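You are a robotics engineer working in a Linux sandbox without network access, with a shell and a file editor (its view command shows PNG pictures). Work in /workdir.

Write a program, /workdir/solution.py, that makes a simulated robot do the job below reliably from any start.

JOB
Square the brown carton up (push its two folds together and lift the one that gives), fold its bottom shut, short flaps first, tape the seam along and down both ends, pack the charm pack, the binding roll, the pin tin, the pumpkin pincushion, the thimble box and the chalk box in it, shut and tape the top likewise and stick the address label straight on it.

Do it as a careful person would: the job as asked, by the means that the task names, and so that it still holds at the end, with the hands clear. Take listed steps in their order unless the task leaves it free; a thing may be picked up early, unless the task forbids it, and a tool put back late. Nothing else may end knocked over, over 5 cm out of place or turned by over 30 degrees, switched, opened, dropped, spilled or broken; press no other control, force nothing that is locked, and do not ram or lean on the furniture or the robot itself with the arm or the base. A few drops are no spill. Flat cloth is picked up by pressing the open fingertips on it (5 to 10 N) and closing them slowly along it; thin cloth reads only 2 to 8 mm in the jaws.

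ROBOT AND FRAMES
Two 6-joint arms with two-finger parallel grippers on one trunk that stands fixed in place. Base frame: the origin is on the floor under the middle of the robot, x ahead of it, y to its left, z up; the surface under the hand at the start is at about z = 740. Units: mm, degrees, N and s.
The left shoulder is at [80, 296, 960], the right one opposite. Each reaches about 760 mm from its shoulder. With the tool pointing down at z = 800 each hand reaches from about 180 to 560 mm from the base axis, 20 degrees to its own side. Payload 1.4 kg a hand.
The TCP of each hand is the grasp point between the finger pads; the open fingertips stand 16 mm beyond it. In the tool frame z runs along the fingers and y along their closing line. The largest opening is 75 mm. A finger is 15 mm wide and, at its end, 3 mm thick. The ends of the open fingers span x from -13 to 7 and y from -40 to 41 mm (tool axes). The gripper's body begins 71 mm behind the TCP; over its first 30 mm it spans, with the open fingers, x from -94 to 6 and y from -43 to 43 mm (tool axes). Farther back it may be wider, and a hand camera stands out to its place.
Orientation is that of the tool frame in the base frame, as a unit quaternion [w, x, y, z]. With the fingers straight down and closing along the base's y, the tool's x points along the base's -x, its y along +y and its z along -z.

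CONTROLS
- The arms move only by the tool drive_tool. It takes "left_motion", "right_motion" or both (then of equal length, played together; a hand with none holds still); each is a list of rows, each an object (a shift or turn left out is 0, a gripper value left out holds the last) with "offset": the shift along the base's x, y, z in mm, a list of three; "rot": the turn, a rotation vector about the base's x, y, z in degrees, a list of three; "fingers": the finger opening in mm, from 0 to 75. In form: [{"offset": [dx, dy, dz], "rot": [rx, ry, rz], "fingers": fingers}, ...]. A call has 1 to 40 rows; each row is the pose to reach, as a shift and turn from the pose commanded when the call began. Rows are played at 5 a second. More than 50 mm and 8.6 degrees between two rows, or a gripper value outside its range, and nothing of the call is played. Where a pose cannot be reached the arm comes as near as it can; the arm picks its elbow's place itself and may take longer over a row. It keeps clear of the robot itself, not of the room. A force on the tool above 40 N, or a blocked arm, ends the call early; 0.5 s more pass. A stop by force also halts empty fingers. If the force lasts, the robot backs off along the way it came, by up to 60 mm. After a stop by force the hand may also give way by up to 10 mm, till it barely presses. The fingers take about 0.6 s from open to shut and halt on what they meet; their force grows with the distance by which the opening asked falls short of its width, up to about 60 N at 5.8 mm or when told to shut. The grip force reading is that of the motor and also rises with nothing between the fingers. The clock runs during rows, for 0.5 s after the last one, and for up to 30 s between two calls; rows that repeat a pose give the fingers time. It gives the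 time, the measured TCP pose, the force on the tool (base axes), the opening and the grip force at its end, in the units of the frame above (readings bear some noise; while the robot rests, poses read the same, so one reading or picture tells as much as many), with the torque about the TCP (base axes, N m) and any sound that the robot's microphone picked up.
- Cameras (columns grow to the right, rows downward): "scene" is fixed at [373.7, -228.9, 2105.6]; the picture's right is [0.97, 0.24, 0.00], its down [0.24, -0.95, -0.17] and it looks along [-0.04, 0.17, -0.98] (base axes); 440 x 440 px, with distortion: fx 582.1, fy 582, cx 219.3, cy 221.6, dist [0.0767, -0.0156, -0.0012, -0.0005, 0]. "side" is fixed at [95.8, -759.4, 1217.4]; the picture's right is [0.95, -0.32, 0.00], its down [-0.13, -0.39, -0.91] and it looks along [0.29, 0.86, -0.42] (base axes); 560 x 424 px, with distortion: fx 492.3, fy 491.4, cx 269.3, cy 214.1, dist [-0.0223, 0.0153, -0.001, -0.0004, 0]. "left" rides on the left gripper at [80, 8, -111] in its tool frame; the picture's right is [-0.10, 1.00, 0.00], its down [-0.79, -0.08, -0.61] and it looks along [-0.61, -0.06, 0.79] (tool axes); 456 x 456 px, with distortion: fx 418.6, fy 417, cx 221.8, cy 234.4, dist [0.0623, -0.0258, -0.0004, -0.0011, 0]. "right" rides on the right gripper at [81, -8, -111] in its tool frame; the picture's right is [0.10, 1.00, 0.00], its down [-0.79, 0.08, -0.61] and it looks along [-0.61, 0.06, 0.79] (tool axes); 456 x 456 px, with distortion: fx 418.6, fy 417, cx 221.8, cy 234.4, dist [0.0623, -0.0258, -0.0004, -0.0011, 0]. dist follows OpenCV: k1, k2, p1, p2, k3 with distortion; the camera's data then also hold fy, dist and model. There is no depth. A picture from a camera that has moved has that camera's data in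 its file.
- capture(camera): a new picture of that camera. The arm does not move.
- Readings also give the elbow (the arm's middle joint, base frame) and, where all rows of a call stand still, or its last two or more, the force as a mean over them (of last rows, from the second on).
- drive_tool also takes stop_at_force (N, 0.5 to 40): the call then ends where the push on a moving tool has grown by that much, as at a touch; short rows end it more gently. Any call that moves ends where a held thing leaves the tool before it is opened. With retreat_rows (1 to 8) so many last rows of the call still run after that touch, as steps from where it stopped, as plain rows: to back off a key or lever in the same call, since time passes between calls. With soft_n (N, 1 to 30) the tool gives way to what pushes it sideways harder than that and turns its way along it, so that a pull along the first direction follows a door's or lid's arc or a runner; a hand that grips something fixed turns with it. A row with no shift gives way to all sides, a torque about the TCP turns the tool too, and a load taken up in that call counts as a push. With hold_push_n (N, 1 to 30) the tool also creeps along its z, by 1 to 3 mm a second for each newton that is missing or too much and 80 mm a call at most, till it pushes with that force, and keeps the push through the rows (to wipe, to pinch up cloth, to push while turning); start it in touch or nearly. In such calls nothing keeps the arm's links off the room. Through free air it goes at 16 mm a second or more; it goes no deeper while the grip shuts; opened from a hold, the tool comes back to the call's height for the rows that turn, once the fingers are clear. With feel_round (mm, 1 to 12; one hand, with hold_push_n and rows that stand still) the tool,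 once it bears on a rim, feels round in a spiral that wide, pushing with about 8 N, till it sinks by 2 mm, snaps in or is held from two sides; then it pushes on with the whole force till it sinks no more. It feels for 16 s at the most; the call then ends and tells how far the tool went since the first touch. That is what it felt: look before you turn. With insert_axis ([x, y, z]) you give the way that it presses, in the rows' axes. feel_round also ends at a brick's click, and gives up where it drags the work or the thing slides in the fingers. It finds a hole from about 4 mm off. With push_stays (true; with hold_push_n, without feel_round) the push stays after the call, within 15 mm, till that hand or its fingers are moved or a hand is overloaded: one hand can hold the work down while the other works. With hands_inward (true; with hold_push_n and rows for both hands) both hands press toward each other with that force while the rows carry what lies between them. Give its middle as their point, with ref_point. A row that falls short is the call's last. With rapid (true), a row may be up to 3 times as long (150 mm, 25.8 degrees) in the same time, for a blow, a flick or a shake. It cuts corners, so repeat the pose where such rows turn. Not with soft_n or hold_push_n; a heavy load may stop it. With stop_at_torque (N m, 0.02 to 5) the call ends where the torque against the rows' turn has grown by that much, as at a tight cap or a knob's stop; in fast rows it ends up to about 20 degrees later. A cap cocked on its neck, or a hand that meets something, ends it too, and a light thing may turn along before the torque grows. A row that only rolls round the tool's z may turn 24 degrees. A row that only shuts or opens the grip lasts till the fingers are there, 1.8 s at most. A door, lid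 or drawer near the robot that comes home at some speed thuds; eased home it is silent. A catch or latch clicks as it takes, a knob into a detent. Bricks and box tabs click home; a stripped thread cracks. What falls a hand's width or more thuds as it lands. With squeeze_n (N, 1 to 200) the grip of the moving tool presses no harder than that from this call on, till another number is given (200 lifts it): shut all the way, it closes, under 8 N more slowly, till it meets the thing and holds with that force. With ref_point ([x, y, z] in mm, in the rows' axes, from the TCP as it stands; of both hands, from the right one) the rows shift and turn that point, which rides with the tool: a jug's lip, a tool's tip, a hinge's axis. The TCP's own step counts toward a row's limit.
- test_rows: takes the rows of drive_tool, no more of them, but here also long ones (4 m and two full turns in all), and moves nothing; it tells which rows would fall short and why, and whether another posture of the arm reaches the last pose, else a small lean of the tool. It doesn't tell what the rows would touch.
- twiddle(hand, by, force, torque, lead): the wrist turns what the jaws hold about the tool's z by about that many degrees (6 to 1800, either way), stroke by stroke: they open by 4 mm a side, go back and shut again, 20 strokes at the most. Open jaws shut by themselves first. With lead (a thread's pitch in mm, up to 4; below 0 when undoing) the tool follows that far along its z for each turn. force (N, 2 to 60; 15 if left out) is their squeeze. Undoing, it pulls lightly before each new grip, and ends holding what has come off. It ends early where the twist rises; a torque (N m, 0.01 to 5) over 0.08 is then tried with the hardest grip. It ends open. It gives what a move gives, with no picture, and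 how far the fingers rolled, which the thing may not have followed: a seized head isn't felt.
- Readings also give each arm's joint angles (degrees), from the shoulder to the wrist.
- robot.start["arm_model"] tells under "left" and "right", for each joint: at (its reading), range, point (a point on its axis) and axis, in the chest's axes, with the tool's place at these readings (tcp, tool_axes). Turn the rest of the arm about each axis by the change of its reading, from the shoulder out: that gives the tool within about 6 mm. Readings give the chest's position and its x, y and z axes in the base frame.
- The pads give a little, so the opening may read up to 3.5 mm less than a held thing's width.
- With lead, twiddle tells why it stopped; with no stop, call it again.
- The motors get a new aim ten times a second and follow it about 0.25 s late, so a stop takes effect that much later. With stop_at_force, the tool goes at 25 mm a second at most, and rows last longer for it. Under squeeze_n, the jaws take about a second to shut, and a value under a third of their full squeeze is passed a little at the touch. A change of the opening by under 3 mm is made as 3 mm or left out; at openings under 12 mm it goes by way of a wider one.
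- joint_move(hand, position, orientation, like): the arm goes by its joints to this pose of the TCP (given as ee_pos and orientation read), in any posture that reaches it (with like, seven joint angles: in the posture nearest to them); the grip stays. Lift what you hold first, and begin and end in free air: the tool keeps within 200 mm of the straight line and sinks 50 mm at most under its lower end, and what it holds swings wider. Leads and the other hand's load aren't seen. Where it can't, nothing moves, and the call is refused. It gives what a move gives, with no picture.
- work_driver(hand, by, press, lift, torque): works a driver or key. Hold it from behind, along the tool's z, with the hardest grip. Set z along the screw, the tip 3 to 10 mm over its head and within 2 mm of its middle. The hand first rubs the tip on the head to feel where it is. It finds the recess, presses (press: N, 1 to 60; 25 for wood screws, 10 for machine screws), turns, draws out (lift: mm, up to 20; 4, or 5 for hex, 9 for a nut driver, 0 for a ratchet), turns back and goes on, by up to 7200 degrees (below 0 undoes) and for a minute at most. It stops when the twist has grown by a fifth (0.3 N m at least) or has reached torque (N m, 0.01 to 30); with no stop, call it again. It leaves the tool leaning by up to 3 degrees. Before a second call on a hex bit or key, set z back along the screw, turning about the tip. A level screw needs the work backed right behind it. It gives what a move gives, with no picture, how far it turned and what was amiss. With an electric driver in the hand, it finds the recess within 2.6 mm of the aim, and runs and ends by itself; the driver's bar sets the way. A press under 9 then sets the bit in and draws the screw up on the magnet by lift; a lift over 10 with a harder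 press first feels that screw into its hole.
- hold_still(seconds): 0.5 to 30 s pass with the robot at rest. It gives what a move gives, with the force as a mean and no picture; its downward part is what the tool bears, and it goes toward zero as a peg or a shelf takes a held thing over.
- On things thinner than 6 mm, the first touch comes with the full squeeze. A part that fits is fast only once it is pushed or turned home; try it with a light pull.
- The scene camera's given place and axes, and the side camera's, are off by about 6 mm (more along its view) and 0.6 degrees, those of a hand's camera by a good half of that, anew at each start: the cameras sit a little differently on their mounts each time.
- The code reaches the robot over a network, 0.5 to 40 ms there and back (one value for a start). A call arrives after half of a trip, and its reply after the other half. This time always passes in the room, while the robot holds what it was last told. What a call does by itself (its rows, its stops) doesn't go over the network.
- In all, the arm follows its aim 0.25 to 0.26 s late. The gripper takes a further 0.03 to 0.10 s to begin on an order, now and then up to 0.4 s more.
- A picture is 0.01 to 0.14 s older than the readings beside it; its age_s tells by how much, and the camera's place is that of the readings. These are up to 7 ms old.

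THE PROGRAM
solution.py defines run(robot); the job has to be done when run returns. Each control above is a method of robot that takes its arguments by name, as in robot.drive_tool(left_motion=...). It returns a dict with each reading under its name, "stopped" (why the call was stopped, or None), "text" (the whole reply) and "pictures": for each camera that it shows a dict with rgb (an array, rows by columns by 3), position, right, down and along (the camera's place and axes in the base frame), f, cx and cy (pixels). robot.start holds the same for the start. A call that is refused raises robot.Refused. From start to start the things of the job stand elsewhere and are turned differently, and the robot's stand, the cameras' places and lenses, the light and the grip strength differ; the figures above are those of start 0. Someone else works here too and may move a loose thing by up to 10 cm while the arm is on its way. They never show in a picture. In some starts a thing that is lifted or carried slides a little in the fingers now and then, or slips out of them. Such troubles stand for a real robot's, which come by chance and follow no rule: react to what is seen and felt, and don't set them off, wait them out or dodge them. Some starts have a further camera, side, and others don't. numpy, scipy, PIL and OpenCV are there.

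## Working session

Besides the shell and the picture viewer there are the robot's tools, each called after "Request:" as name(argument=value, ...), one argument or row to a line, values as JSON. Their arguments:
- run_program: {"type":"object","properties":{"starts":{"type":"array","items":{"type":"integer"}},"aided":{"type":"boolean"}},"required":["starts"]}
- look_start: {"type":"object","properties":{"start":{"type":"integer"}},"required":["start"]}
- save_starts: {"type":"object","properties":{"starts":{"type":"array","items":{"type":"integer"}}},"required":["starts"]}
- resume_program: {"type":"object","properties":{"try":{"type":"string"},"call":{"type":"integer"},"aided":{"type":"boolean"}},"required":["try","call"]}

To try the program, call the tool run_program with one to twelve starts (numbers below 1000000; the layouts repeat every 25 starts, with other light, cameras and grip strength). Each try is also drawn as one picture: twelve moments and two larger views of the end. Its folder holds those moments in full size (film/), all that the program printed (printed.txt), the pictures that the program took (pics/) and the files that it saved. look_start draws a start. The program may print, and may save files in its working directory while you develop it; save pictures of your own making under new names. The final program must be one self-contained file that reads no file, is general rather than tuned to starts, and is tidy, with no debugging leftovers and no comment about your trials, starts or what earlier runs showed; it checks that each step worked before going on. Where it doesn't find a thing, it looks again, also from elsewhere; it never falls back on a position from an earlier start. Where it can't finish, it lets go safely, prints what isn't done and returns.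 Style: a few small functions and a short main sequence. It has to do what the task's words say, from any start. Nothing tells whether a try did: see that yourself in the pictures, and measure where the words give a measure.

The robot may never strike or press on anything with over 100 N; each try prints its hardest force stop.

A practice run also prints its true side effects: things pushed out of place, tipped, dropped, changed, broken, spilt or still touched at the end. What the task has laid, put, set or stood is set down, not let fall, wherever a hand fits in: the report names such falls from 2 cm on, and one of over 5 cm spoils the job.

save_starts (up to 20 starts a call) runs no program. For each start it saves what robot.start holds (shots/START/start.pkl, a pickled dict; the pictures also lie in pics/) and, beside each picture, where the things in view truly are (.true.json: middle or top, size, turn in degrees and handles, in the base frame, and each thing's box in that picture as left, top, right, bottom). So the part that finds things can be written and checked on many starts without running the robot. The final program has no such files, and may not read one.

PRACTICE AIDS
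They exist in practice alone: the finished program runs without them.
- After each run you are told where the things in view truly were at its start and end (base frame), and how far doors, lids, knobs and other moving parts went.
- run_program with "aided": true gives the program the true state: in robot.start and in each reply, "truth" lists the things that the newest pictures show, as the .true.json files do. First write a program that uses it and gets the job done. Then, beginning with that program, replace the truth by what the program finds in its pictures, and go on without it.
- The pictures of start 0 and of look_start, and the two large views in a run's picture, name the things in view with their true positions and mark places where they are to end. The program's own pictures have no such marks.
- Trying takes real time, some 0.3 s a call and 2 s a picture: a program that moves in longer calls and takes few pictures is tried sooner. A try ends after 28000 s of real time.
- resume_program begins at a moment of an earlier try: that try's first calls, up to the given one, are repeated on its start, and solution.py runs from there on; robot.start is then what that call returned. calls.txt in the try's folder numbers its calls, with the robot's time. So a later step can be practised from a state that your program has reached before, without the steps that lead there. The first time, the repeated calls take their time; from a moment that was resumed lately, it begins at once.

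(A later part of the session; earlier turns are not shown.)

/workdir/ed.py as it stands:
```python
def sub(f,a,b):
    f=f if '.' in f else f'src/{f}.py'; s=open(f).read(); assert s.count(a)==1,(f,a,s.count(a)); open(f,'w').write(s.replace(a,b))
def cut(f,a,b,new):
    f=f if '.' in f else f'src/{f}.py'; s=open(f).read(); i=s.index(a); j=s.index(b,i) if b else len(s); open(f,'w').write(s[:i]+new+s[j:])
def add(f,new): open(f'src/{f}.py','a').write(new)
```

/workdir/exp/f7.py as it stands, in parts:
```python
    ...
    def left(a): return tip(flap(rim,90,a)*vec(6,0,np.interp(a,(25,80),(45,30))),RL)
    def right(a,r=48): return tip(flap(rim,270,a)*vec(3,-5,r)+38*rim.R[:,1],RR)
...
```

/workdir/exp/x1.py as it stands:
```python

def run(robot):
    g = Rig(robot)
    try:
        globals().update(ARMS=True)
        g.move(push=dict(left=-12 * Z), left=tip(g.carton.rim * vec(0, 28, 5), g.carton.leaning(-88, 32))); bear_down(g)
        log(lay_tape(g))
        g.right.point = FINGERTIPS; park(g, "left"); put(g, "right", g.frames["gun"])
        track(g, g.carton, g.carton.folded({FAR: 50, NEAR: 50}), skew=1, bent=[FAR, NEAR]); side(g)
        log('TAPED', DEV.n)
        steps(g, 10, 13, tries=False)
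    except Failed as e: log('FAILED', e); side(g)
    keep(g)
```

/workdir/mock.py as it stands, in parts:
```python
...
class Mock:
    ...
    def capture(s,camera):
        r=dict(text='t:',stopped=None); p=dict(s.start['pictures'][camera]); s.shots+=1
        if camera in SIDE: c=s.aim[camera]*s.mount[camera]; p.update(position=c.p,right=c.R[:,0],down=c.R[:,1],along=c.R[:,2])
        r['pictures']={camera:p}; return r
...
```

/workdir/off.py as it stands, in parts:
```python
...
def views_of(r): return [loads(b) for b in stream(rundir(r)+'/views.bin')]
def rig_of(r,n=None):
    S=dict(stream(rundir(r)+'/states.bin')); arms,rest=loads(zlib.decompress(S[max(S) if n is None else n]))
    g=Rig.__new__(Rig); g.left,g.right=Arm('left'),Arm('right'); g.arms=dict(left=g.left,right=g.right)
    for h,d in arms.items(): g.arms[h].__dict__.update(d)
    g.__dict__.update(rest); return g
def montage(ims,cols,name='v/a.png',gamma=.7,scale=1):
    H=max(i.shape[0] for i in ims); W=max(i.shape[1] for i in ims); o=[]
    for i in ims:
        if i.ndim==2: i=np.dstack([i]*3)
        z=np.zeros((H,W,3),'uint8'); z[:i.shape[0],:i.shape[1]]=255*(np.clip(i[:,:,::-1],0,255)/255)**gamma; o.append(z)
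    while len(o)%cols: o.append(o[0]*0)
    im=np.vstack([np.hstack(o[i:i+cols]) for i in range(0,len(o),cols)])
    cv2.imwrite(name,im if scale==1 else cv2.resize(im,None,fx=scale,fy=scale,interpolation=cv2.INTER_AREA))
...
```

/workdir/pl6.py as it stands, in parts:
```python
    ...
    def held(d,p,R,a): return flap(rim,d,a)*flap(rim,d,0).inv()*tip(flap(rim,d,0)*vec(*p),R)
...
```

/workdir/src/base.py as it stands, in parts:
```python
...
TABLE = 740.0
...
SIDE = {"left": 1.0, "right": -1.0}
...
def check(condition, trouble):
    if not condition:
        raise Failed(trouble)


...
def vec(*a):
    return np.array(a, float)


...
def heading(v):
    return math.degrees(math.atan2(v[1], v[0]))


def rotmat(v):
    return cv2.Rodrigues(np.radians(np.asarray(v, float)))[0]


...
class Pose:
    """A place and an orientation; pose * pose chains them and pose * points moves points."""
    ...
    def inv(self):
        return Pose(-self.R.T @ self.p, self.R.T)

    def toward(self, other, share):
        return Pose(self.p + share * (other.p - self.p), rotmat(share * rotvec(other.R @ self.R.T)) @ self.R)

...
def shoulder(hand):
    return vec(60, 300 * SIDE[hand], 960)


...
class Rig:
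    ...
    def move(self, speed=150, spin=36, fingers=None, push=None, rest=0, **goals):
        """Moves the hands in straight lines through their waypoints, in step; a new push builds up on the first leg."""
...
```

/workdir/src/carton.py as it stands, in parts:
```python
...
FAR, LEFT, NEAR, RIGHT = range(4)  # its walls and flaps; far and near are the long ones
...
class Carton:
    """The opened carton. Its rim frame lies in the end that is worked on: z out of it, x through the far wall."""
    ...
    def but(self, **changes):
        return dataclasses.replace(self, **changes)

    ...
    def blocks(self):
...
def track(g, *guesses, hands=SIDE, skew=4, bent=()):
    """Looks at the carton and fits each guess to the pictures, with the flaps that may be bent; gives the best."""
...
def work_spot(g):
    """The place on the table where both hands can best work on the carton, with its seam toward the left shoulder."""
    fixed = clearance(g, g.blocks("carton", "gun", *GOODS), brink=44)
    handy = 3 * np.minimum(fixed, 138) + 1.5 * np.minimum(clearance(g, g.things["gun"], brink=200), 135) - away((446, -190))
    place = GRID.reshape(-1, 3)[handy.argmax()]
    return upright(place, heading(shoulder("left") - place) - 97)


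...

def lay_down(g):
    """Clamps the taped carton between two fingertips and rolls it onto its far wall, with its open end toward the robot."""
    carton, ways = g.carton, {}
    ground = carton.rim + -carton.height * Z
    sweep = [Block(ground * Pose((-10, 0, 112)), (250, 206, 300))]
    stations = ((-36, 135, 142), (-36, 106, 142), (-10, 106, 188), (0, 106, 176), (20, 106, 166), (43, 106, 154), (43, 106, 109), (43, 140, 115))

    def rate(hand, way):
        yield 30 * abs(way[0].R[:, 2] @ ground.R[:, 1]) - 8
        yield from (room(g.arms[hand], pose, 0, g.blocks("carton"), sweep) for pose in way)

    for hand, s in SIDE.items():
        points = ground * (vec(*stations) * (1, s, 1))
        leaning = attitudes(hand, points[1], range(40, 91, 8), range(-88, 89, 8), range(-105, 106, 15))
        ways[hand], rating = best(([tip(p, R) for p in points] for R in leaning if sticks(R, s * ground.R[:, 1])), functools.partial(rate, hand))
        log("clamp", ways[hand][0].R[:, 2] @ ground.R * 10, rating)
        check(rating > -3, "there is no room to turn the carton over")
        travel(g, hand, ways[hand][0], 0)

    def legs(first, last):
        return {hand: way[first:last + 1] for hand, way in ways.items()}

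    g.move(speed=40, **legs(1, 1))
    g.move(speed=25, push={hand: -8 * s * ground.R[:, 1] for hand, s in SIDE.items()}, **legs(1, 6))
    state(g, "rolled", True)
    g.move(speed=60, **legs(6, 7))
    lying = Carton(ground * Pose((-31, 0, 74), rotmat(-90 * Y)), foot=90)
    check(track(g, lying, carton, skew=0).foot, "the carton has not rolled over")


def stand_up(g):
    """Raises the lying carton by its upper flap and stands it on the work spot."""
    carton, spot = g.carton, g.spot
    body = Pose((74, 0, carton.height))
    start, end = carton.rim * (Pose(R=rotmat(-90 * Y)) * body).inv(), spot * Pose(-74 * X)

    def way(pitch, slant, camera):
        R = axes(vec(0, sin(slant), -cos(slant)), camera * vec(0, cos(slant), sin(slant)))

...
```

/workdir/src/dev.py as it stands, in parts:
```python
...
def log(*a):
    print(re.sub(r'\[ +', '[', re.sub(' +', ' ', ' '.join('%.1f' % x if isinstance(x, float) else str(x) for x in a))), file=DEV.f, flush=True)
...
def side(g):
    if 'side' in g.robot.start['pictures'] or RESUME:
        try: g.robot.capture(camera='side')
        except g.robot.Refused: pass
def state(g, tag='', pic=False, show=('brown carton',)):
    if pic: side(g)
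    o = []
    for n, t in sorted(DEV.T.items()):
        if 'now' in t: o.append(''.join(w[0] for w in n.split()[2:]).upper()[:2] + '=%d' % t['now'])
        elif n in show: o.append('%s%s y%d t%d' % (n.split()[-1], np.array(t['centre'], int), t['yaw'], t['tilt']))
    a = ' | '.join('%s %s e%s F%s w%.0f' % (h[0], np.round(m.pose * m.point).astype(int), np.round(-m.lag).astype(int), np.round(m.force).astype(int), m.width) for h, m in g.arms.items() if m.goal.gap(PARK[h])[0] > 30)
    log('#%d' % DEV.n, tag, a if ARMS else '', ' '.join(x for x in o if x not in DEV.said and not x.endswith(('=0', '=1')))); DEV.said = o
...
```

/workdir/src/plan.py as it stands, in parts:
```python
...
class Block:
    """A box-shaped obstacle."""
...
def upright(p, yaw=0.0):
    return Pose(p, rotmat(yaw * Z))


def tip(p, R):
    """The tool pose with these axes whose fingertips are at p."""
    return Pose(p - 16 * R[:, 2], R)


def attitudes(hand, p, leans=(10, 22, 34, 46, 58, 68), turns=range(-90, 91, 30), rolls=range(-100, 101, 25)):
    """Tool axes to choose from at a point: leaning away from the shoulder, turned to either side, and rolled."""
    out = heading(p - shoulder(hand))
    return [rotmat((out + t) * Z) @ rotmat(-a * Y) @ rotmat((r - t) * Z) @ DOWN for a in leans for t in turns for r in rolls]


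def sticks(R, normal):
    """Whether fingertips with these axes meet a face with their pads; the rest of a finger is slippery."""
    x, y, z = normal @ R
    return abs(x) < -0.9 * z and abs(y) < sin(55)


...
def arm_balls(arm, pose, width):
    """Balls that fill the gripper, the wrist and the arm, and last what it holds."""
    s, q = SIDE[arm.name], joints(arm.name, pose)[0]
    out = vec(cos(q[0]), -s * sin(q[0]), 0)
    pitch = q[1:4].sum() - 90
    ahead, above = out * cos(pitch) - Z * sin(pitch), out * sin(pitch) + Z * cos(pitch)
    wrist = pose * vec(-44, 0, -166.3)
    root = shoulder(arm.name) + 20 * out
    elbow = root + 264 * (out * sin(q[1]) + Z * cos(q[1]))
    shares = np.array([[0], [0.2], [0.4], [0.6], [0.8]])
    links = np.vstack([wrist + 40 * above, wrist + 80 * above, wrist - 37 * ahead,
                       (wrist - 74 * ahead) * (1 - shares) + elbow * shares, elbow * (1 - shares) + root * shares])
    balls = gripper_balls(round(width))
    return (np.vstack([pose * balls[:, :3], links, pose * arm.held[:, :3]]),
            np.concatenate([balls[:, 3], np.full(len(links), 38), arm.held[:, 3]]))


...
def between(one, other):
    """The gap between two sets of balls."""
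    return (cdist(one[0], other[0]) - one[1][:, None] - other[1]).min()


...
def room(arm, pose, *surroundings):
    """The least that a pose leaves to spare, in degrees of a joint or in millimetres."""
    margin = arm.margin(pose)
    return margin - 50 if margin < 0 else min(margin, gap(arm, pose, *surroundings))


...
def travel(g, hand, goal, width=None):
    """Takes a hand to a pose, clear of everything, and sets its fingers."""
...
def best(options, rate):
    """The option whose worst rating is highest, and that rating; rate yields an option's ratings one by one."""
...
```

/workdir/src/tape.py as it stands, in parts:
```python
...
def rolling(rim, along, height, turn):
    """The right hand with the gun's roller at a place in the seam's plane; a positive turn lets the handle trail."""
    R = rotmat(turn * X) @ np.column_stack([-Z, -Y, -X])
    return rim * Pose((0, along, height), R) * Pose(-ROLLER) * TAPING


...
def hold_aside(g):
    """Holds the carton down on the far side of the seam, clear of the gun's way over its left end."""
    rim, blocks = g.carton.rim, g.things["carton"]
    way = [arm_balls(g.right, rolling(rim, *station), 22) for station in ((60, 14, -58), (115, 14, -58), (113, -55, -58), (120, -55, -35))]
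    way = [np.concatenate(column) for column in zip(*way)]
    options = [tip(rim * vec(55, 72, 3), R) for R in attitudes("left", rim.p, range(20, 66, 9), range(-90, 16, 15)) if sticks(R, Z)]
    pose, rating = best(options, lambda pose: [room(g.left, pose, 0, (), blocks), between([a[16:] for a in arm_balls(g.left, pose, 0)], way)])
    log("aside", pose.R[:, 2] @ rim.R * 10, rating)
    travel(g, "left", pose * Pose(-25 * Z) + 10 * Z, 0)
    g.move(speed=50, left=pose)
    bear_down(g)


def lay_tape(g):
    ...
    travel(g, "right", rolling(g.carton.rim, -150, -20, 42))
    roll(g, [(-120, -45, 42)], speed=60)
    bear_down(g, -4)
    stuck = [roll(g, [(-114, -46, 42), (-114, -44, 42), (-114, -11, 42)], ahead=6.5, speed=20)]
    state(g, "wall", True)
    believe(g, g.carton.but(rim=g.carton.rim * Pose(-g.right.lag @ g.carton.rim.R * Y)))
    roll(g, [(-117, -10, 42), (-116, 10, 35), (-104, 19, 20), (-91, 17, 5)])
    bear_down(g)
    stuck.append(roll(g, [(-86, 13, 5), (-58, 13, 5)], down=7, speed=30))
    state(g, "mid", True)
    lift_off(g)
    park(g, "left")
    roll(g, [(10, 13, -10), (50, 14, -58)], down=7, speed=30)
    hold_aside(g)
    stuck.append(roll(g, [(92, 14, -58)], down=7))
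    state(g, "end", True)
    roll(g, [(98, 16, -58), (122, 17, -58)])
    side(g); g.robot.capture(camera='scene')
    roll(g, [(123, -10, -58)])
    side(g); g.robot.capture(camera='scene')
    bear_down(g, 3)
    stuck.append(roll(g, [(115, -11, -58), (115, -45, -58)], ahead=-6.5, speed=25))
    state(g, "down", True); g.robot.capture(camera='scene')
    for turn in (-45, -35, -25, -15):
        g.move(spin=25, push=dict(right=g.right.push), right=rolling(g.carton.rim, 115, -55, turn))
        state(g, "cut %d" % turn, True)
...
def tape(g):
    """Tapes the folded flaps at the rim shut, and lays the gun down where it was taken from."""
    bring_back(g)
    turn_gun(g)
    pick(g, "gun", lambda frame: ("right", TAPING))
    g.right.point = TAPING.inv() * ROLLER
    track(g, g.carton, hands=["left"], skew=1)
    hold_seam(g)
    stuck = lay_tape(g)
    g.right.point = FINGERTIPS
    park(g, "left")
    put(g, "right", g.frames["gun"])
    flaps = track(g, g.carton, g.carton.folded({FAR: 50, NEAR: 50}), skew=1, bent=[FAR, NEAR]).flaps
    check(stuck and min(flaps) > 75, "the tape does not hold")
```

```bash
cd /workdir && python3 - <<'E'
from ed import *
sub('plan','np.full(len(links), 38), arm.held[:, 3]]))','[38] * 8, [72], [38] * 4, arm.held[:, 3]]))')
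sub('carton','- place) - 97)','- place) - 94)')
sub('tape','''    R = rotmat(turn * X) @ np.column_stack([-Z, -Y, -X])
''','''    past_elbow = np.clip(-turn / 54, 0, 1) * np.clip(heading(rim.inv() * shoulder("left")) - 88, 0, 12)
    R = rotmat(past_elbow * Z) @ rotmat(turn * X) @ np.column_stack([-Z, -Y, -X])
''')
s=open('src/tape.py').read().replace(', -58)',', -54)').replace("(-54, 13, 5)","(-58, 13, 5)").replace("; g.robot.capture(camera='scene')",""); open('src/tape.py','w').write(s)
E
grep -n "54\|58" src/tape.py; ./mk exp/x1.py @081_3:427; ls -ld --time-style=full-iso runs/0{57,61,79,8}* | awk '{print $7,$9}' | cut -c1-8,19-; for r in runs/079* runs/081*; do tail -1 $r/calls.txt | cut -c1-80; done
```

```text
41:    past_elbow = np.clip(-turn / 54, 0, 1) * np.clip(heading(rim.inv() * shoulder("left")) - 88, 0, 12)
74:    for height, width in ((40, 58), (26, 36), (13, 28), (5, 28)):
88:    way = [arm_balls(g.right, rolling(rim, *station), 22) for station in ((60, 14, -54), (115, 14, -54), (113, -55, -54), (120, -55, -35))]
108:    stuck.append(roll(g, [(-86, 13, 5), (-58, 13, 5)], down=7, speed=30))
112:    roll(g, [(10, 13, -10), (50, 14, -54)], down=7, speed=30)
114:    stuck.append(roll(g, [(92, 14, -54)], down=7))
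116:    roll(g, [(98, 16, -54), (122, 17, -54)])
118:    roll(g, [(123, -10, -54)])
121:    stuck.append(roll(g, [(115, -11, -54), (115, -45, -54)], ahead=-6.5, speed=25))
runs/081_start3
19:09:59 runs/057_start0
19:08:04 runs/057_start1
19:08:18 runs/057_start15
19:08:07 runs/057_start22
19:08:05 runs/057_start3
19:08:04 runs/057_start7
21:32:49 runs/061_start0
21:34:45 runs/061_start2
03:20:20 runs/079_start0
03:20:24 runs/079_start10
03:25:50 runs/079_start3
04:04:12 runs/080_start3
04:31:44 runs/081_start3
04:47:55 runs/082_start3
04:55:54 runs/083_start3
05:01:58 runs/084_start3
05:08:08 runs/085_start3
05:12:27 runs/086_start3
05:28:37 runs/087_start3
294 571.4 s drive_tool
308 604.8 s drive_tool
495 951.2 s drive_tool
438 897.5 s capture
```

Request:
resume_program(
  try="081_start3",
  call=427,
  aided=true,
)

```text
start 3: the program ran to its end; ended at 1007 s after 65 calls; force stops 0; side effects: none; picture: runs/088_start3/film.png
truly, at the start (base frame, mm): brown carton middle [498.0, -175.0, 742.0], turned -90.0 degrees; charm pack middle [384.0, 23.0, 752.0], turned -13.0 degrees; brown carton inside top [453.0, -175.0, 813.0], turned -90.0 degrees; binding roll middle [478.0, 148.0, 759.0], turned -145.0 degrees; pin tin middle [574.0, -16.0, 750.0], turned -160.0 degrees; pumpkin pincushion middle [458.0, -25.0, 756.0], turned -83.0 degrees; thimble box middle [363.0, 166.0, 756.0], turned 77.0 degrees; chalk box middle [592.0, 70.0, 750.0], turned 57.0 degrees; address label middle [681.0, 55.0, 815.0], turned -90.0 degrees; brown carton front bottom flap middle [412.0, -175.0, 742.0], turned to 0.0 degrees (shut 90.0, open 0.0); brown carton left bottom flap middle [416.0, -145.0, 748.0], turned to 0.0 degrees (shut 90.0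, open 0.0); brown carton back bottom flap middle [412.0, -315.0, 751.0], turned to 0.0 degrees (shut 90.0, open 0.0); brown carton right bottom flap middle [415.0, -345.0, 744.0], turned to -0.0 degrees (shut 90.0, open 0.0); brown carton left wall middle [498.0, -145.0, 748.0], turned to 2.0 degrees (shut 90.0, open 0.0); brown carton back wall middle [498.0, -315.0, 751.0], turned to 178.0 degrees (shut 90.0, open 0.0); brown carton right wall middle [498.0, -345.0, 744.0], turned to 2.0 degrees (shut 90.0, open 0.0)
truly, at the end (base frame, mm): brown carton middle [434.0, -251.0, 861.0], turned -44.0 degrees; charm pack middle [384.0, 23.0, 752.0], turned -13.0 degrees; brown carton inside top [483.0, -199.0, 906.0], turned -44.0 degrees; binding roll middle [478.0, 148.0, 759.0], turned -145.0 degrees; pin tin middle [324.0, -37.0, 750.0], turned -159.0 degrees; pumpkin pincushion middle [399.0, 114.0, 756.0], turned -47.0 degrees; thimble box middle [363.0, 166.0, 756.0], turned 77.0 degrees; chalk box middle [592.0, 70.0, 750.0], turned 57.0 degrees; address label middle [681.0, 55.0, 815.0], turned -90.0 degrees; brown carton left wall middle [410.0, -129.0, 861.0], turned to 89.8 degrees (shut 90.0, open 0.0); brown carton left bottom flap middle [435.0, -154.0, 908.0], turned to 89.9 degrees (shut 90.0, open 0.0); brown carton left top flap middle [410.0, -129.0, 779.0], turned to 1.2 degrees (shut 90.0, open 0.0); brown carton front bottom flap middle [458.0, -225.0, 912.0], turned to 90.2 degrees (shut 90.0, open 0.0); brown carton back bottom flap middle [508.0, -173.0, 912.0], turned to 90.2 degrees (shut 90.0, open 0.0); brown carton back wall middle [533.0, -147.0, 861.0], turned to 90.2 degrees (shut 90.0, open 0.0); brown carton front top flap middle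 [434.0, -251.0, 775.0], turned to 0.3 degrees (shut 90.0, open 0.0)
truly, parts that move: brown carton front bottom flap turns from 90 (shut) to 0 (open) degrees: 0 at the start, 0 to 90.4 on the way, 90.2 at the end; brown carton left bottom flap turns from 90 (shut) to 0 (open) degrees: 0 at the start, 0 to 90 on the way, 89.9 at the end; brown carton back bottom flap turns from 90 (shut) to 0 (open) degrees: 0 at the start, 0 to 90.3 on the way, 90.2 at the end; brown carton right bottom flap turns from 90 (shut) to 0 (open) degrees: -0 at the start, -0 to 90 on the way, 89.9 at the end; brown carton left wall turns from 90 (shut) to 0 (open) degrees: 2 at the start, 2 to 89.9 on the way, 89.8 at the end; brown carton back wall turns from 90 (shut) to 0 (open) degrees: 178 at the start, 90.1 to 178 on the way, 90.2 at the end; brown carton right wall turns from 90 (shut) to 0 (open) degrees: 2 at the start, 2 to 89.8 on the way, 89.8 at the end; brown carton left top flap turns from 90 (shut) to 0 (open) degrees: 1.2 at the start, 1.2 to 1.2 on the way, 1.2 at the end
```

```bash
cd /workdir; ./lg mid
```

```text
== runs/088_start3/
#443 mid l [444 -184 920] e[6 -7 3] F[0 0 15] w29 | r [486 -251 925] e[9 -12 0] F[-1 0 1] w22 
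 #446 drive_tool None ['heard: rip, rip, rip, rip, rip']
 #447 drive_tool None ['heard: rip']
roll (50, 14, -54) [-6 -8 -2] [-0 -0 2]
roll (50, 14, -54) [-6 -6 -2] [-0 -2 3]
roll (50, 14, -54) [-1 -1 -2] [-1 -2 2]
aside [-3.5 -7.5 -5.6] 16.7
 #455 drive_tool None ['heard: rip']
roll (92, 14, -54) [-8 -11 -2] [-1 -2 0]
 #456 drive_tool None ['heard: rip']
roll (92, 14, -54) [-3 -5 -2] [-0 -1 2]
roll (92, 14, -54) [-1 -2 -2] [-2 -2 3]
#458 end l [460 -110 921] e[0 1 6] F[1 -1 18] w0 | r [403 -125 924] e[-1 -20 -2] F[0 -3 3] w22 carton[396 -240 861] y-57 t90
roll (122, 17, -54) [1 -2 1] [-2 -3 -5]
roll (123, -10, -54) [2 0 4] [-0 -0 -3]
 #465 drive_tool None ['heard: rip, rip']
roll (115, -45, -54) [-10 -16 5] [-1 6 -2]
roll (115, -45, -54) [-3 -16 -2] [-3 6 -3]
#467 down l [464 -109 918] e[4 1 3] F[2 -2 18] w0 | r [397 -119 865] e[-2 -20 3] F[-6 4 -3] w22 carton[433 -252 861] y-44 t90 LB=89
#469 cut -45 l [464 -109 918] e[4 1 3] F[2 -1 18] w0 | r [393 -122 860] e[2 -18 3] F[-3 6 -4] w22 
 #470 drive_tool None ['heard: snap']
#471 cut -35 l [465 -109 918] e[4 1 3] F[0 -2 18] w0 | r [392 -119 858] e[2 -15 1] F[-4 5 -7] w22 carton[434 -251 861] y-44 t90
#474 taped [True, True, True, True] l [452 -99 944] e[0 -2 -1] F[2 -1 0] w0 | r [378 -83 865] e[0 0 1] F[1 -1 -5] w22 RB=89
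True
#488 track [478 -198 861] yaw 46 err [-6.1 1.1 0 ] 0.3 skew -0 flaps [74 90 95 90] ['0.60', '0.60'] l [347 -3 1050] e[0 1 -1] F[0 1 1] w75 | r [294 -294 1019] e[1 -1 1] F[0 0 1] w75 
TAPED 489
clamp [-0.5 -9.5 -3.1] 20.5
clamp [7.5 5 -4.4] -54.3
FAILED there is no room to turn the carton over
```

```bash
cd /workdir && cat > /tmp/a.py <<'E'
exec(open('/workdir/off.py').read())
V=views_of('088_3'); print([(v.name,v.n) for v in V])
S=[cv2.imread(f)[:,:,::-1] for f in sorted(glob.glob('runs/088_start3/pics/*side.png'))]
montage([v.rgb for v in V if v.name!='scene']+[cv2.resize(s[60:330,190:460],(456,456)) for s in (S[-6],S[-1])],4,scale=.75)
E
python3 /tmp/a.py
```

```text
[('left', 484), ('right', 487), ('scene', 488)]
```

View /workdir/v/a.png

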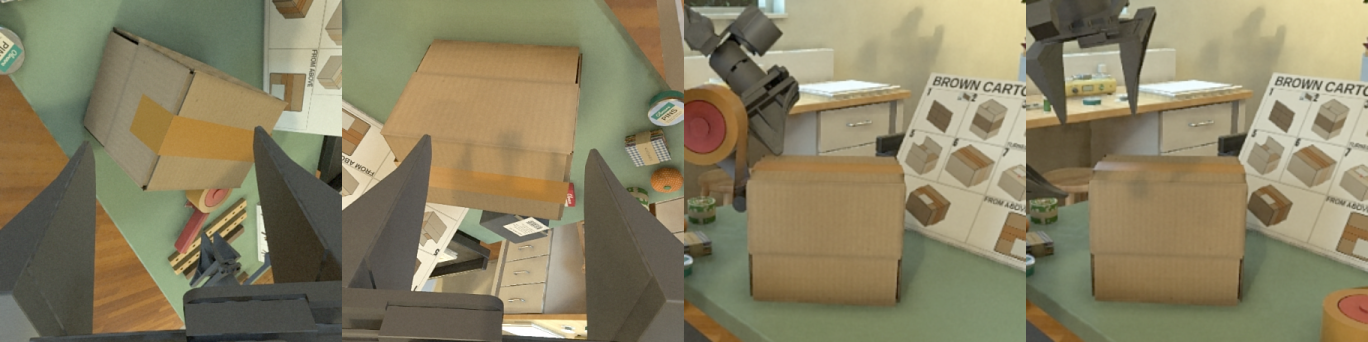

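```bash
cd /workdir
cat > /tmp/a.py <<'E'
exec(open('/workdir/off.py').read())
import multiprocessing
g=rig_of('087_3',458); g.left.errors[:]=0; g.right.errors[:]=0; held=g.right.held
def clamp(a):
    (x,y),yaw=a; g.right.held=held[:0]; ground=upright((x,y,TABLE),yaw); o=[]
    sweep = [Block(ground * Pose((-10, 0, 112)), (250, 206, 300))]
    stations = ((-36, 135, 142), (-36, 106, 142), (-10, 106, 188), (43, 106, 154), (43, 106, 109), (43, 140, 115))
    def rate(hand, way):
        yield 30 * abs(way[0].R[:, 2] @ ground.R[:, 1]) - 8
        yield from (room(g.arms[hand], pose, 0, [], sweep) for pose in way)
    for hand, s in SIDE.items():
        points = ground * (vec(*stations) * (1, s, 1))
        leaning = attitudes(hand, points[1], range(40, 91, 8), range(-104, 105, 8), range(-105, 106, 15))
        w, rating = best(([tip(p, R) for p in points] for R in leaning if sticks(R, s * ground.R[:, 1])), functools.partial(rate, hand)); o.append(max(rating,-99))
    return '%3d/%3d'%tuple(o)
def hold(a):
    (x,y),h,pt=a; g.right.held=held
    p=vec(x,y,TABLE); rim=upright(p+h*Z,heading(shoulder('left')-p)-94); c=Carton(rim,0,(90,)*4,90*(h<150)); blocks=c.blocks()
    way = [arm_balls(g.right, rolling(rim, *station), 22) for station in ((50, 14, -54), (85,14,-54),(115, 14, -54), (113, -55, -54), (120, -55, -35))]
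    way = [np.concatenate(column) for column in zip(*way)]
    options = [tip(rim * vec(*pt, 3), R) for R in attitudes("left", rim.p, range(20, 66, 9), range(-90, 16, 15)) if sticks(R, Z)]
    pose, rating = best(options, lambda pose: [room(g.left, pose, 0, (), blocks), between([a[:] for a in arm_balls(g.left, pose, 0)], way)])
    return '%3d'%rating
S=[(400,-190),(446,-190),(446,-150),(480,-215),(480,-150),(510,-200)]
with multiprocessing.Pool(2) as pool:
    for yaw in (0,10,18,26,34): print(yaw,*pool.map(clamp,[(s,yaw) for s in S]))
    for pt in ((55,72),(45,72),(40,60),(45,50),(35,30),(20,20),(50,30),(0,15)): print(pt,*pool.map(hold,[(s,h,pt) for h in(172,104) for s in S[:5]]))
E
python3 /tmp/a.py; ./st 088_3 462 472
```

```text
0  21/ 17  21/ 17  21/ 18  21/ 16  21/ 17  21/ 16
10  21/ 15  21/ 15  21/ 17  21/ 14  21/ 16  21/ 14
18  21/ 13  21/ 13  21/ 15  21/ 12  21/ 14  21/ 11
26  20/ 12  21/ 12  21/ 13  21/ 10  21/ 11  21/  9
34  20/  9  20/  9  20/ 11  21/  8  21/  8  21/  5
(55, 72)  17  17  17  14  17  19  17  19  17  17
(45, 72)  14  12  14  10  14  18  14  18  10  14
(40, 60)  12  10  12   0  12  13  12  13   0  12
(45, 50)  13   6  13   0   8  13  10  14   0  13
(35, 30)   5   0   5 -14   4   9   6   9 -14   9
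(20, 20)  -7 -25  -7 -26  -7  -7  -7  -5 -26  -7
(50, 30)   7   0   8   0   0  12   3  13   0   6
(0, 15) -24 -26 -26 -27 -26 -22 -26 -17 -26 -24
462 [55 72 9] e[0 0 6] P[0 0 -17] F[0 0 19] w0 | [2 123 -6] e[2 0 4] P[0 0 0] F[0 0 -3] w21
463 [56 73 7] e[1 1 4] P[0 3 -17] F[0 -1 18] w0 | [2 123 -6] e[2 0 4] P[0 0 0] F[0 0 -4] w21
464 [55 74 7] e[0 2 4] P[0 3 -17] F[0 -2 18] w0 | [2 123 -6] e[2 0 4] P[0 0 0] F[1 -1 -4] w21
465 [59 71 6] e[4 -1 3] P[0 3 -17] F[0 -2 16] w0 | [-10 99 -40] e[-10 -16 5] P[0 -7 0] F[-1 6 -2] w21
466 [59 71 6] e[4 -1 3] P[0 3 -17] F[0 -3 18] w0 | [-3 99 -47] e[-12 -16 3] P[0 -7 0] F[-3 6 -3] w21
467 [59 71 6] e[4 -1 3] P[0 3 -17] F[0 -3 18] w0 | [-3 99 -47] e[-12 -16 3] P[0 -7 0] F[-3 6 -3] w21
468 [59 71 6] e[4 -1 3] P[0 3 -17] F[1 -2 18] w0 | [-8 99 -52] e[-8 -16 3] P[0 -7 0] F[1 7 -4] w21
469 [59 71 6] e[4 -1 3] P[0 3 -17] F[1 -2 18] w0 | [-8 99 -52] e[-8 -16 3] P[0 -7 0] F[1 7 -4] w21
470 [59 71 6] e[4 -1 3] P[0 3 -17] F[-1 -2 18] w0 | [-7 101 -54] e[-7 -14 1] P[0 -7 0] F[-1 6 -7] w21
471 [59 71 6] e[4 -1 3] P[0 3 -17] F[-1 -2 18] w0 | [-7 101 -54] e[-7 -14 1] P[0 -7 0] F[-1 6 -7] w21
472 [59 71 6] e[4 -1 3] P[0 3 -17] F[0 -3 18] w0 | [0 140 -47] e[0 0 1] P[0 0 0] F[-1 -1 -4] w21
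```

```bash
cd /workdir && python3 - <<'E'
from ed import *
sub('tape','vec(55, 72, 3)','vec(46, 62, 3)')
sub('tape',', skew=1, bent=[FAR, NEAR]).flaps',', skew=1).flaps')
cut('carton','def lay_down(g):','def stand_up(g):','''def flank(g, stations, blocks):
    """Brings the shut fingers beside both end walls; gives their poses at some stations, each a frame and the point there for a side."""
    along, ways = g.carton.rim.R[:, 1], {}

    def rate(hand, way):
        yield abs(way[0].R[:, 2] @ along) * (20 if sticks(way[0].R, SIDE[hand] * along) else 6)
        yield from (room(g.arms[hand], pose, 0, g.blocks("carton"), blocks) for pose in way)

    for hand, s in SIDE.items():
        points = stations(s)
        leaning = attitudes(hand, points[0], range(40, 91, 8), range(-104, 105, 8), range(-105, 106, 15))
        ways[hand], rating = best(([tip(p, R) for p in points] for R in leaning if s * R[:, 2] @ along < -0.3), functools.partial(rate, hand))
        log("flank", ways[hand][0].R[:, 2] @ g.carton.rim.R * 10, rating)
        check(rating > -3, "there is no room beside the carton")
        travel(g, hand, ways[hand][0], 0)
    return lambda first, last: {hand: way[first:last + 1] for hand, way in ways.items()}


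def swing_round(g):
    """Turns the taped carton more squarely toward the robot, by pushing at two opposite corners; gives the carton."""
    carton = g.carton
    if abs(heading(carton.rim.R[:, 0]) - 10) < 12:
        return carton
    there = carton.but(rim=upright(carton.rim.p, 10))
    lever = math.copysign(52, heading(carton.rim.R[:, 0]) - 10)
    stations = ((0, 135), (0, 106), (0.5, 102), (1, 101), (1, 135))
    legs = flank(g, lambda s: [carton.rim.toward(there.rim, share) * vec(s * lever, s * y, -28) for share, y in stations], carton.blocks())
    g.move(speed=30, **legs(1, 4))
    return track(g, there, hands=[], skew=0)


def lay_down(g):
    """Clamps the taped carton between two fingertips and rolls it onto its far wall, with its open end toward the robot."""
    carton = swing_round(g)
    ground = carton.rim + -carton.height * Z
    stations = vec((-36, 135, 142), (-36, 106, 142), (-10, 106, 188), (0, 106, 176), (20, 106, 166), (43, 106, 154), (43, 106, 109), (43, 140, 115))
    legs = flank(g, lambda s: ground * (stations * (1, s, 1)), [Block(ground * Pose((-10, 0, 112)), (250, 206, 300))])
    g.move(speed=40, **legs(1, 1))
    state(g, "clamp", True)
    g.move(speed=25, push={hand: -8 * s * ground.R[:, 1] for hand, s in SIDE.items()}, **legs(1, 6))
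    state(g, "rolled", True)
    g.move(speed=60, **legs(6, 7))
    lying = Carton(ground * Pose((-31, 0, 74), rotmat(-90 * Y)), foot=90)
    check(track(g, lying, carton, skew=0).foot, "the carton has not rolled over")


''')
sub('carton','gives their poses at some stations, each a frame and the point there for a side.','gives the legs of their ways through the stations for each side.')
E
exp/go 'globals().update(ARMS=True); steps(g,10,14,tries=False)' @088_3:489
```

```text
runs/088_start3
```

Request:
resume_program(
  try="088_start3",
  call=489,
  aided=true,
)

```text
start 3: the program ran to its end; ended at 1282 s after 110 calls; force stops 0; side effects: charm pack was let fall 2 cm into its place; picture: runs/089_start3/film.png
truly, at the start (base frame, mm): brown carton middle [498.0, -175.0, 742.0], turned -90.0 degrees; charm pack middle [384.0, 23.0, 752.0], turned -13.0 degrees; brown carton inside top [453.0, -175.0, 813.0], turned -90.0 degrees; binding roll middle [478.0, 148.0, 759.0], turned -145.0 degrees; pin tin middle [574.0, -16.0, 750.0], turned -160.0 degrees; pumpkin pincushion middle [458.0, -25.0, 756.0], turned -83.0 degrees; thimble box middle [363.0, 166.0, 756.0], turned 77.0 degrees; chalk box middle [592.0, 70.0, 750.0], turned 57.0 degrees; address label middle [681.0, 55.0, 815.0], turned -90.0 degrees; brown carton front bottom flap middle [412.0, -175.0, 742.0], turned to 0.0 degrees (shut 90.0, open 0.0); brown carton left bottom flap middle [416.0, -145.0, 748.0], turned to 0.0 degrees (shut 90.0, open 0.0); brown carton back bottom flap middle [412.0, -315.0, 751.0], turned to 0.0 degrees (shut 90.0, open 0.0); brown carton right bottom flap middle [415.0, -345.0, 744.0], turned to -0.0 degrees (shut 90.0,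 open 0.0); brown carton left wall middle [498.0, -145.0, 748.0], turned to 2.0 degrees (shut 90.0, open 0.0); brown carton back wall middle [498.0, -315.0, 751.0], turned to 178.0 degrees (shut 90.0, open 0.0); brown carton right wall middle [498.0, -345.0, 744.0], turned to 2.0 degrees (shut 90.0, open 0.0)
truly, at the end (base frame, mm): brown carton middle [509.0, -160.0, 792.0], turned -59.0 degrees; charm pack middle [416.0, -146.0, 759.0], turned -150.0 degrees; brown carton inside top [447.0, -197.0, 748.0], turned -59.0 degrees; binding roll middle [412.0, -219.0, 763.0], turned -114.0 degrees; pin tin middle [417.0, -215.0, 792.0], turned 171.0 degrees; pumpkin pincushion middle [399.0, 114.0, 756.0], turned -47.0 degrees; thimble box middle [363.0, 166.0, 756.0], turned 77.0 degrees; chalk box middle [592.0, 70.0, 750.0], turned 57.0 degrees; address label middle [681.0, 55.0, 815.0], turned -90.0 degrees; brown carton back top flap middle [386.0, -233.0, 879.0], turned to 1.1 degrees (shut 90.0, open 0.0); brown carton right top flap middle [499.0, -284.0, 875.0], turned to 0.1 degrees (shut 90.0, open 0.0); brown carton front top flap middle [509.0, -160.0, 879.0], turned to -0.2 degrees (shut 90.0, open 0.0); brown carton left top flap middle [395.0, -110.0, 875.0], turned to 1.0 degrees (shut 90.0, open 0.0); brown carton back wall middle [385.0, -234.0, 792.0], turned to 90.2 degrees (shut 90.0, open 0.0); brown carton right wall middle [499.0, -284.0, 792.0], turned to 89.8 degrees (shut 90.0, open 0.0); brown carton left wall middle [394.0, -109.0, 792.0], turned to 89.8 degrees (shut 90.0, open 0.0)
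truly, parts that move: brown carton front bottom flap turns from 90 (shut) to 0 (open) degrees: 0 at the start, 0 to 90.4 on the way, 90.2 at the end; brown carton left bottom flap turns from 90 (shut) to 0 (open) degrees: 0 at the start, 0 to 90 on the way, 89.9 at the end; brown carton back bottom flap turns from 90 (shut) to 0 (open) degrees: 0 at the start, 0 to 90.3 on the way, 90.2 at the end; brown carton right bottom flap turns from 90 (shut) to 0 (open) degrees: -0 at the start, -0 to 90 on the way, 89.9 at the end; brown carton left wall turns from 90 (shut) to 0 (open) degrees: 2 at the start, 2 to 89.9 on the way, 89.8 at the end; brown carton back wall turns from 90 (shut) to 0 (open) degrees: 178 at the start, 90.1 to 178 on the way, 90.2 at the end; brown carton right wall turns from 90 (shut) to 0 (open) degrees: 2 at the start, 2 to 89.8 on the way, 89.8 at the end; brown carton left top flap turns from 90 (shut) to 0 (open) degrees: 1.2 at the start, 1 to 1.2 on the way, 1 at the end
```

```bash
cd /workdir; ./lg; ./crop '*side' 130 0 400 330 0.7 5 0
```

```text
== runs/089_start3/
flank [-1.7 -9.4 -3.1] 18.7
flank [7.8 4.5 -4.4] 2.7
#495 track [461 -199 861] yaw 4 err [-6.3 1 0 ] 0.4 skew -0 flaps [74 90 95 90] ['0.58'] l [505 -58 881] e[0 -2 -3] F[0 -1 -2] w0 | r [451 -338 886] e[1 2 2] F[-1 0 0] w0 carton[395 -205 861] y-86 t90 FB=90 LB=89 LW=89 R
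flank [-0.1 -9.8 -1.7] 19.7
flank [4.5 8.4 -3.1] 15.9
#499 clamp l [417 -94 884] e[1 2 2] F[0 1 1] w0 | r [432 -309 881] e[-1 -2 -1] F[0 -2 0] w0 
#501 rolled l [496 -92 855] e[0 -2 6] F[-1 8 1] w0 | r [509 -295 856] e[-3 6 7] F[0 -6 0] w0 carton[482 -196 886] y-84 t179 BB=90
#509 track [475 -196 814] yaw 7 err [-7.5 0.8 0.8] 0.1 skew 0 flaps [0 0 0 0] ['0.58', '0.31'] l [353 -3 1013] e[1 1 2] F[0 1 0] w75 | r [316 -301 1052] e[1 -1 2] F[0 0 1] w75 carton[483 -196 885] y-83 t180 BW=90
stand r 30 -20 -1 15.5
#515 gripped r [474 -195 936] e[-1 1 -3] F[-1 0 -1] w3 carton[550 -187 893] y-83 t150
#526 track [442 -195 793] yaw 31 err [-5.2 1.3 1 ] -0.4 skew 0 flaps [0 0 0 0] ['0.51', '0.21'] r [295 -297 1042] e[1 1 1] F[0 0 0] w75 carton[509 -160 792] y-59 t90
stow charm 18 -6 0 3 0 0.4
charm pack [376.9 21.9 78.4] 0.65 0.37
#533 took charm pack r [375 17 754] e[-1 0 -1] F[0 0 0] w55 
#540 track [442 -196 793] yaw 32 err [-5.8 1 1 ] 0.5 skew 0 flaps [0 0 0 0] ['0.48'] l [339 3 1007] e[1 1 2] F[1 0 0] w75 
#543 stowed [-2 1 -4] r [409 -139 783] e[2 -1 4] F[0 0 0] w55 
stow bindi 14 0 0 0 0 2.3
shift bindi l [388 12] 12.0
binding roll [472.2 148.7 0 ] 0.55 0.67
shift bindi l [388 12] 12.0
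#554 took binding roll l [467 149 769] e[-1 0 1] F[-2 0 0] w51 carton[509 -160 792] y-59 t90
binding roll [391.6 10.2 0 ] 0.61 0.56
#568 took binding roll r [388 12 770] e[0 2 2] F[-1 0 0] w51 
#574 track [442 -196 793] yaw 32 err [-5.1 0.9 1 ] 0.6 skew 0 flaps [0 0 0 0] ['0.47'] l [337 4 1007] e[-1 2 1] F[0 0 0] w74 
#577 stowed [-2 0 -3] r [408 -219 792] e[2 0 3] F[-2 0 1] w51 
stow pin t 0 0 0 3 0 6.6
pin tin [319.6 -36.2 0 ] 0.56 0.47
#587 took pin tin r [317 -39 752] e[0 0 1] F[-1 1 0] w49 carton[509 -160 792] y-59 t90
#593 track [441 -196 793] yaw 31 err [-5.6 0.9 1 ] 0.4 skew 0 flaps [0 0 0 0] ['0.48'] l [339 3 1006] e[1 1 1] F[0 0 0] w74 
#596 stowed [-1 0 -2] r [408 -217 798] e[1 0 2] F[-1 -1 1] w49 
END 599
```

View /workdir/v/a.png

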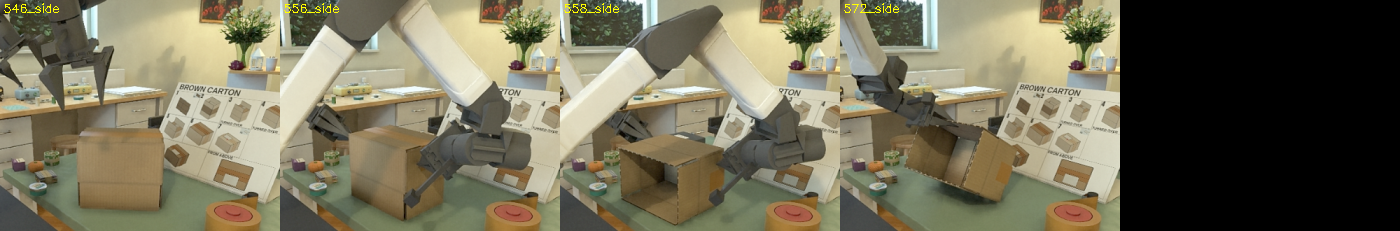

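```bash
cd /workdir
exp/go 'globals().update(ARMS=True); steps(g,15,24,tries=False)' @089_3:599
```

```text
runs/089_start3
```

Request:
resume_program(
  try="089_start3",
  call=599,
  aided=true,
)

```text
start 3: the program ran to its end; ended at 1924 s after 308 calls; force stops 0; side effects: charm pack was let fall 2 cm into its place; picture: runs/090_start3/film.png
truly, at the start (base frame, mm): brown carton middle [498.0, -175.0, 742.0], turned -90.0 degrees; charm pack middle [384.0, 23.0, 752.0], turned -13.0 degrees; brown carton inside top [453.0, -175.0, 813.0], turned -90.0 degrees; binding roll middle [478.0, 148.0, 759.0], turned -145.0 degrees; pin tin middle [574.0, -16.0, 750.0], turned -160.0 degrees; pumpkin pincushion middle [458.0, -25.0, 756.0], turned -83.0 degrees; thimble box middle [363.0, 166.0, 756.0], turned 77.0 degrees; chalk box middle [592.0, 70.0, 750.0], turned 57.0 degrees; address label middle [681.0, 55.0, 815.0], turned -90.0 degrees; brown carton front bottom flap middle [412.0, -175.0, 742.0], turned to 0.0 degrees (shut 90.0, open 0.0); brown carton left bottom flap middle [416.0, -145.0, 748.0], turned to 0.0 degrees (shut 90.0, open 0.0); brown carton back bottom flap middle [412.0, -315.0, 751.0], turned to 0.0 degrees (shut 90.0, open 0.0); brown carton right bottom flap middle [415.0, -345.0, 744.0], turned to -0.0 degrees (shut 90.0, open 0.0); brown carton left wall middle [498.0, -145.0, 748.0], turned to 2.0 degrees (shut 90.0, open 0.0); brown carton back wall middle [498.0, -315.0, 751.0], turned to 178.0 degrees (shut 90.0, open 0.0); brown carton right wall middle [498.0, -345.0, 744.0], turned to 2.0 degrees (shut 90.0, open 0.0)
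truly, at the end (base frame, mm): brown carton middle [570.0, 68.0, 792.0], turned -33.0 degrees; address label middle [681.0, 55.0, 815.0], turned -90.0 degrees; brown carton back wall middle [492.0, -52.0, 792.0], turned to 90.2 degrees (shut 90.0, open 0.0); brown carton back top flap middle [511.0, -23.0, 843.0], turned to 90.3 degrees (shut 90.0, open 0.0); red tape gun middle [518.0, -523.0, 769.0], turned 39.0 degrees; brown carton left top flap middle [476.0, 44.0, 839.0], turned to 90.0 degrees (shut 90.0, open 0.0)
truly, parts that move: brown carton front bottom flap turns from 90 (shut) to 0 (open) degrees: 0 at the start, 0 to 90.2 on the way, 90 at the end; brown carton left bottom flap turns from 90 (shut) to 0 (open) degrees: 0 at the start, 0 to 89.9 on the way, 89.7 at the end; brown carton back bottom flap turns from 90 (shut) to 0 (open) degrees: 0 at the start, 0 to 90.2 on the way, 90 at the end; brown carton right bottom flap turns from 90 (shut) to 0 (open) degrees: -0 at the start, -0 to 89.9 on the way, 89.7 at the end; brown carton left wall turns from 90 (shut) to 0 (open) degrees: 2 at the start, 2 to 89.8 on the way, 89.8 at the end; brown carton back wall turns from 90 (shut) to 0 (open) degrees: 178 at the start, 90.2 to 178 on the way, 90.2 at the end; brown carton right wall turns from 90 (shut) to 0 (open) degrees: 2 at the start, 2 to 89.8 on the way, 89.8 at the end; brown carton front top flap turns from 90 (shut) to 0 (open) degrees: 0.3 at the start, -0.8 to 90.3 on the way, 90.3 at the end
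```

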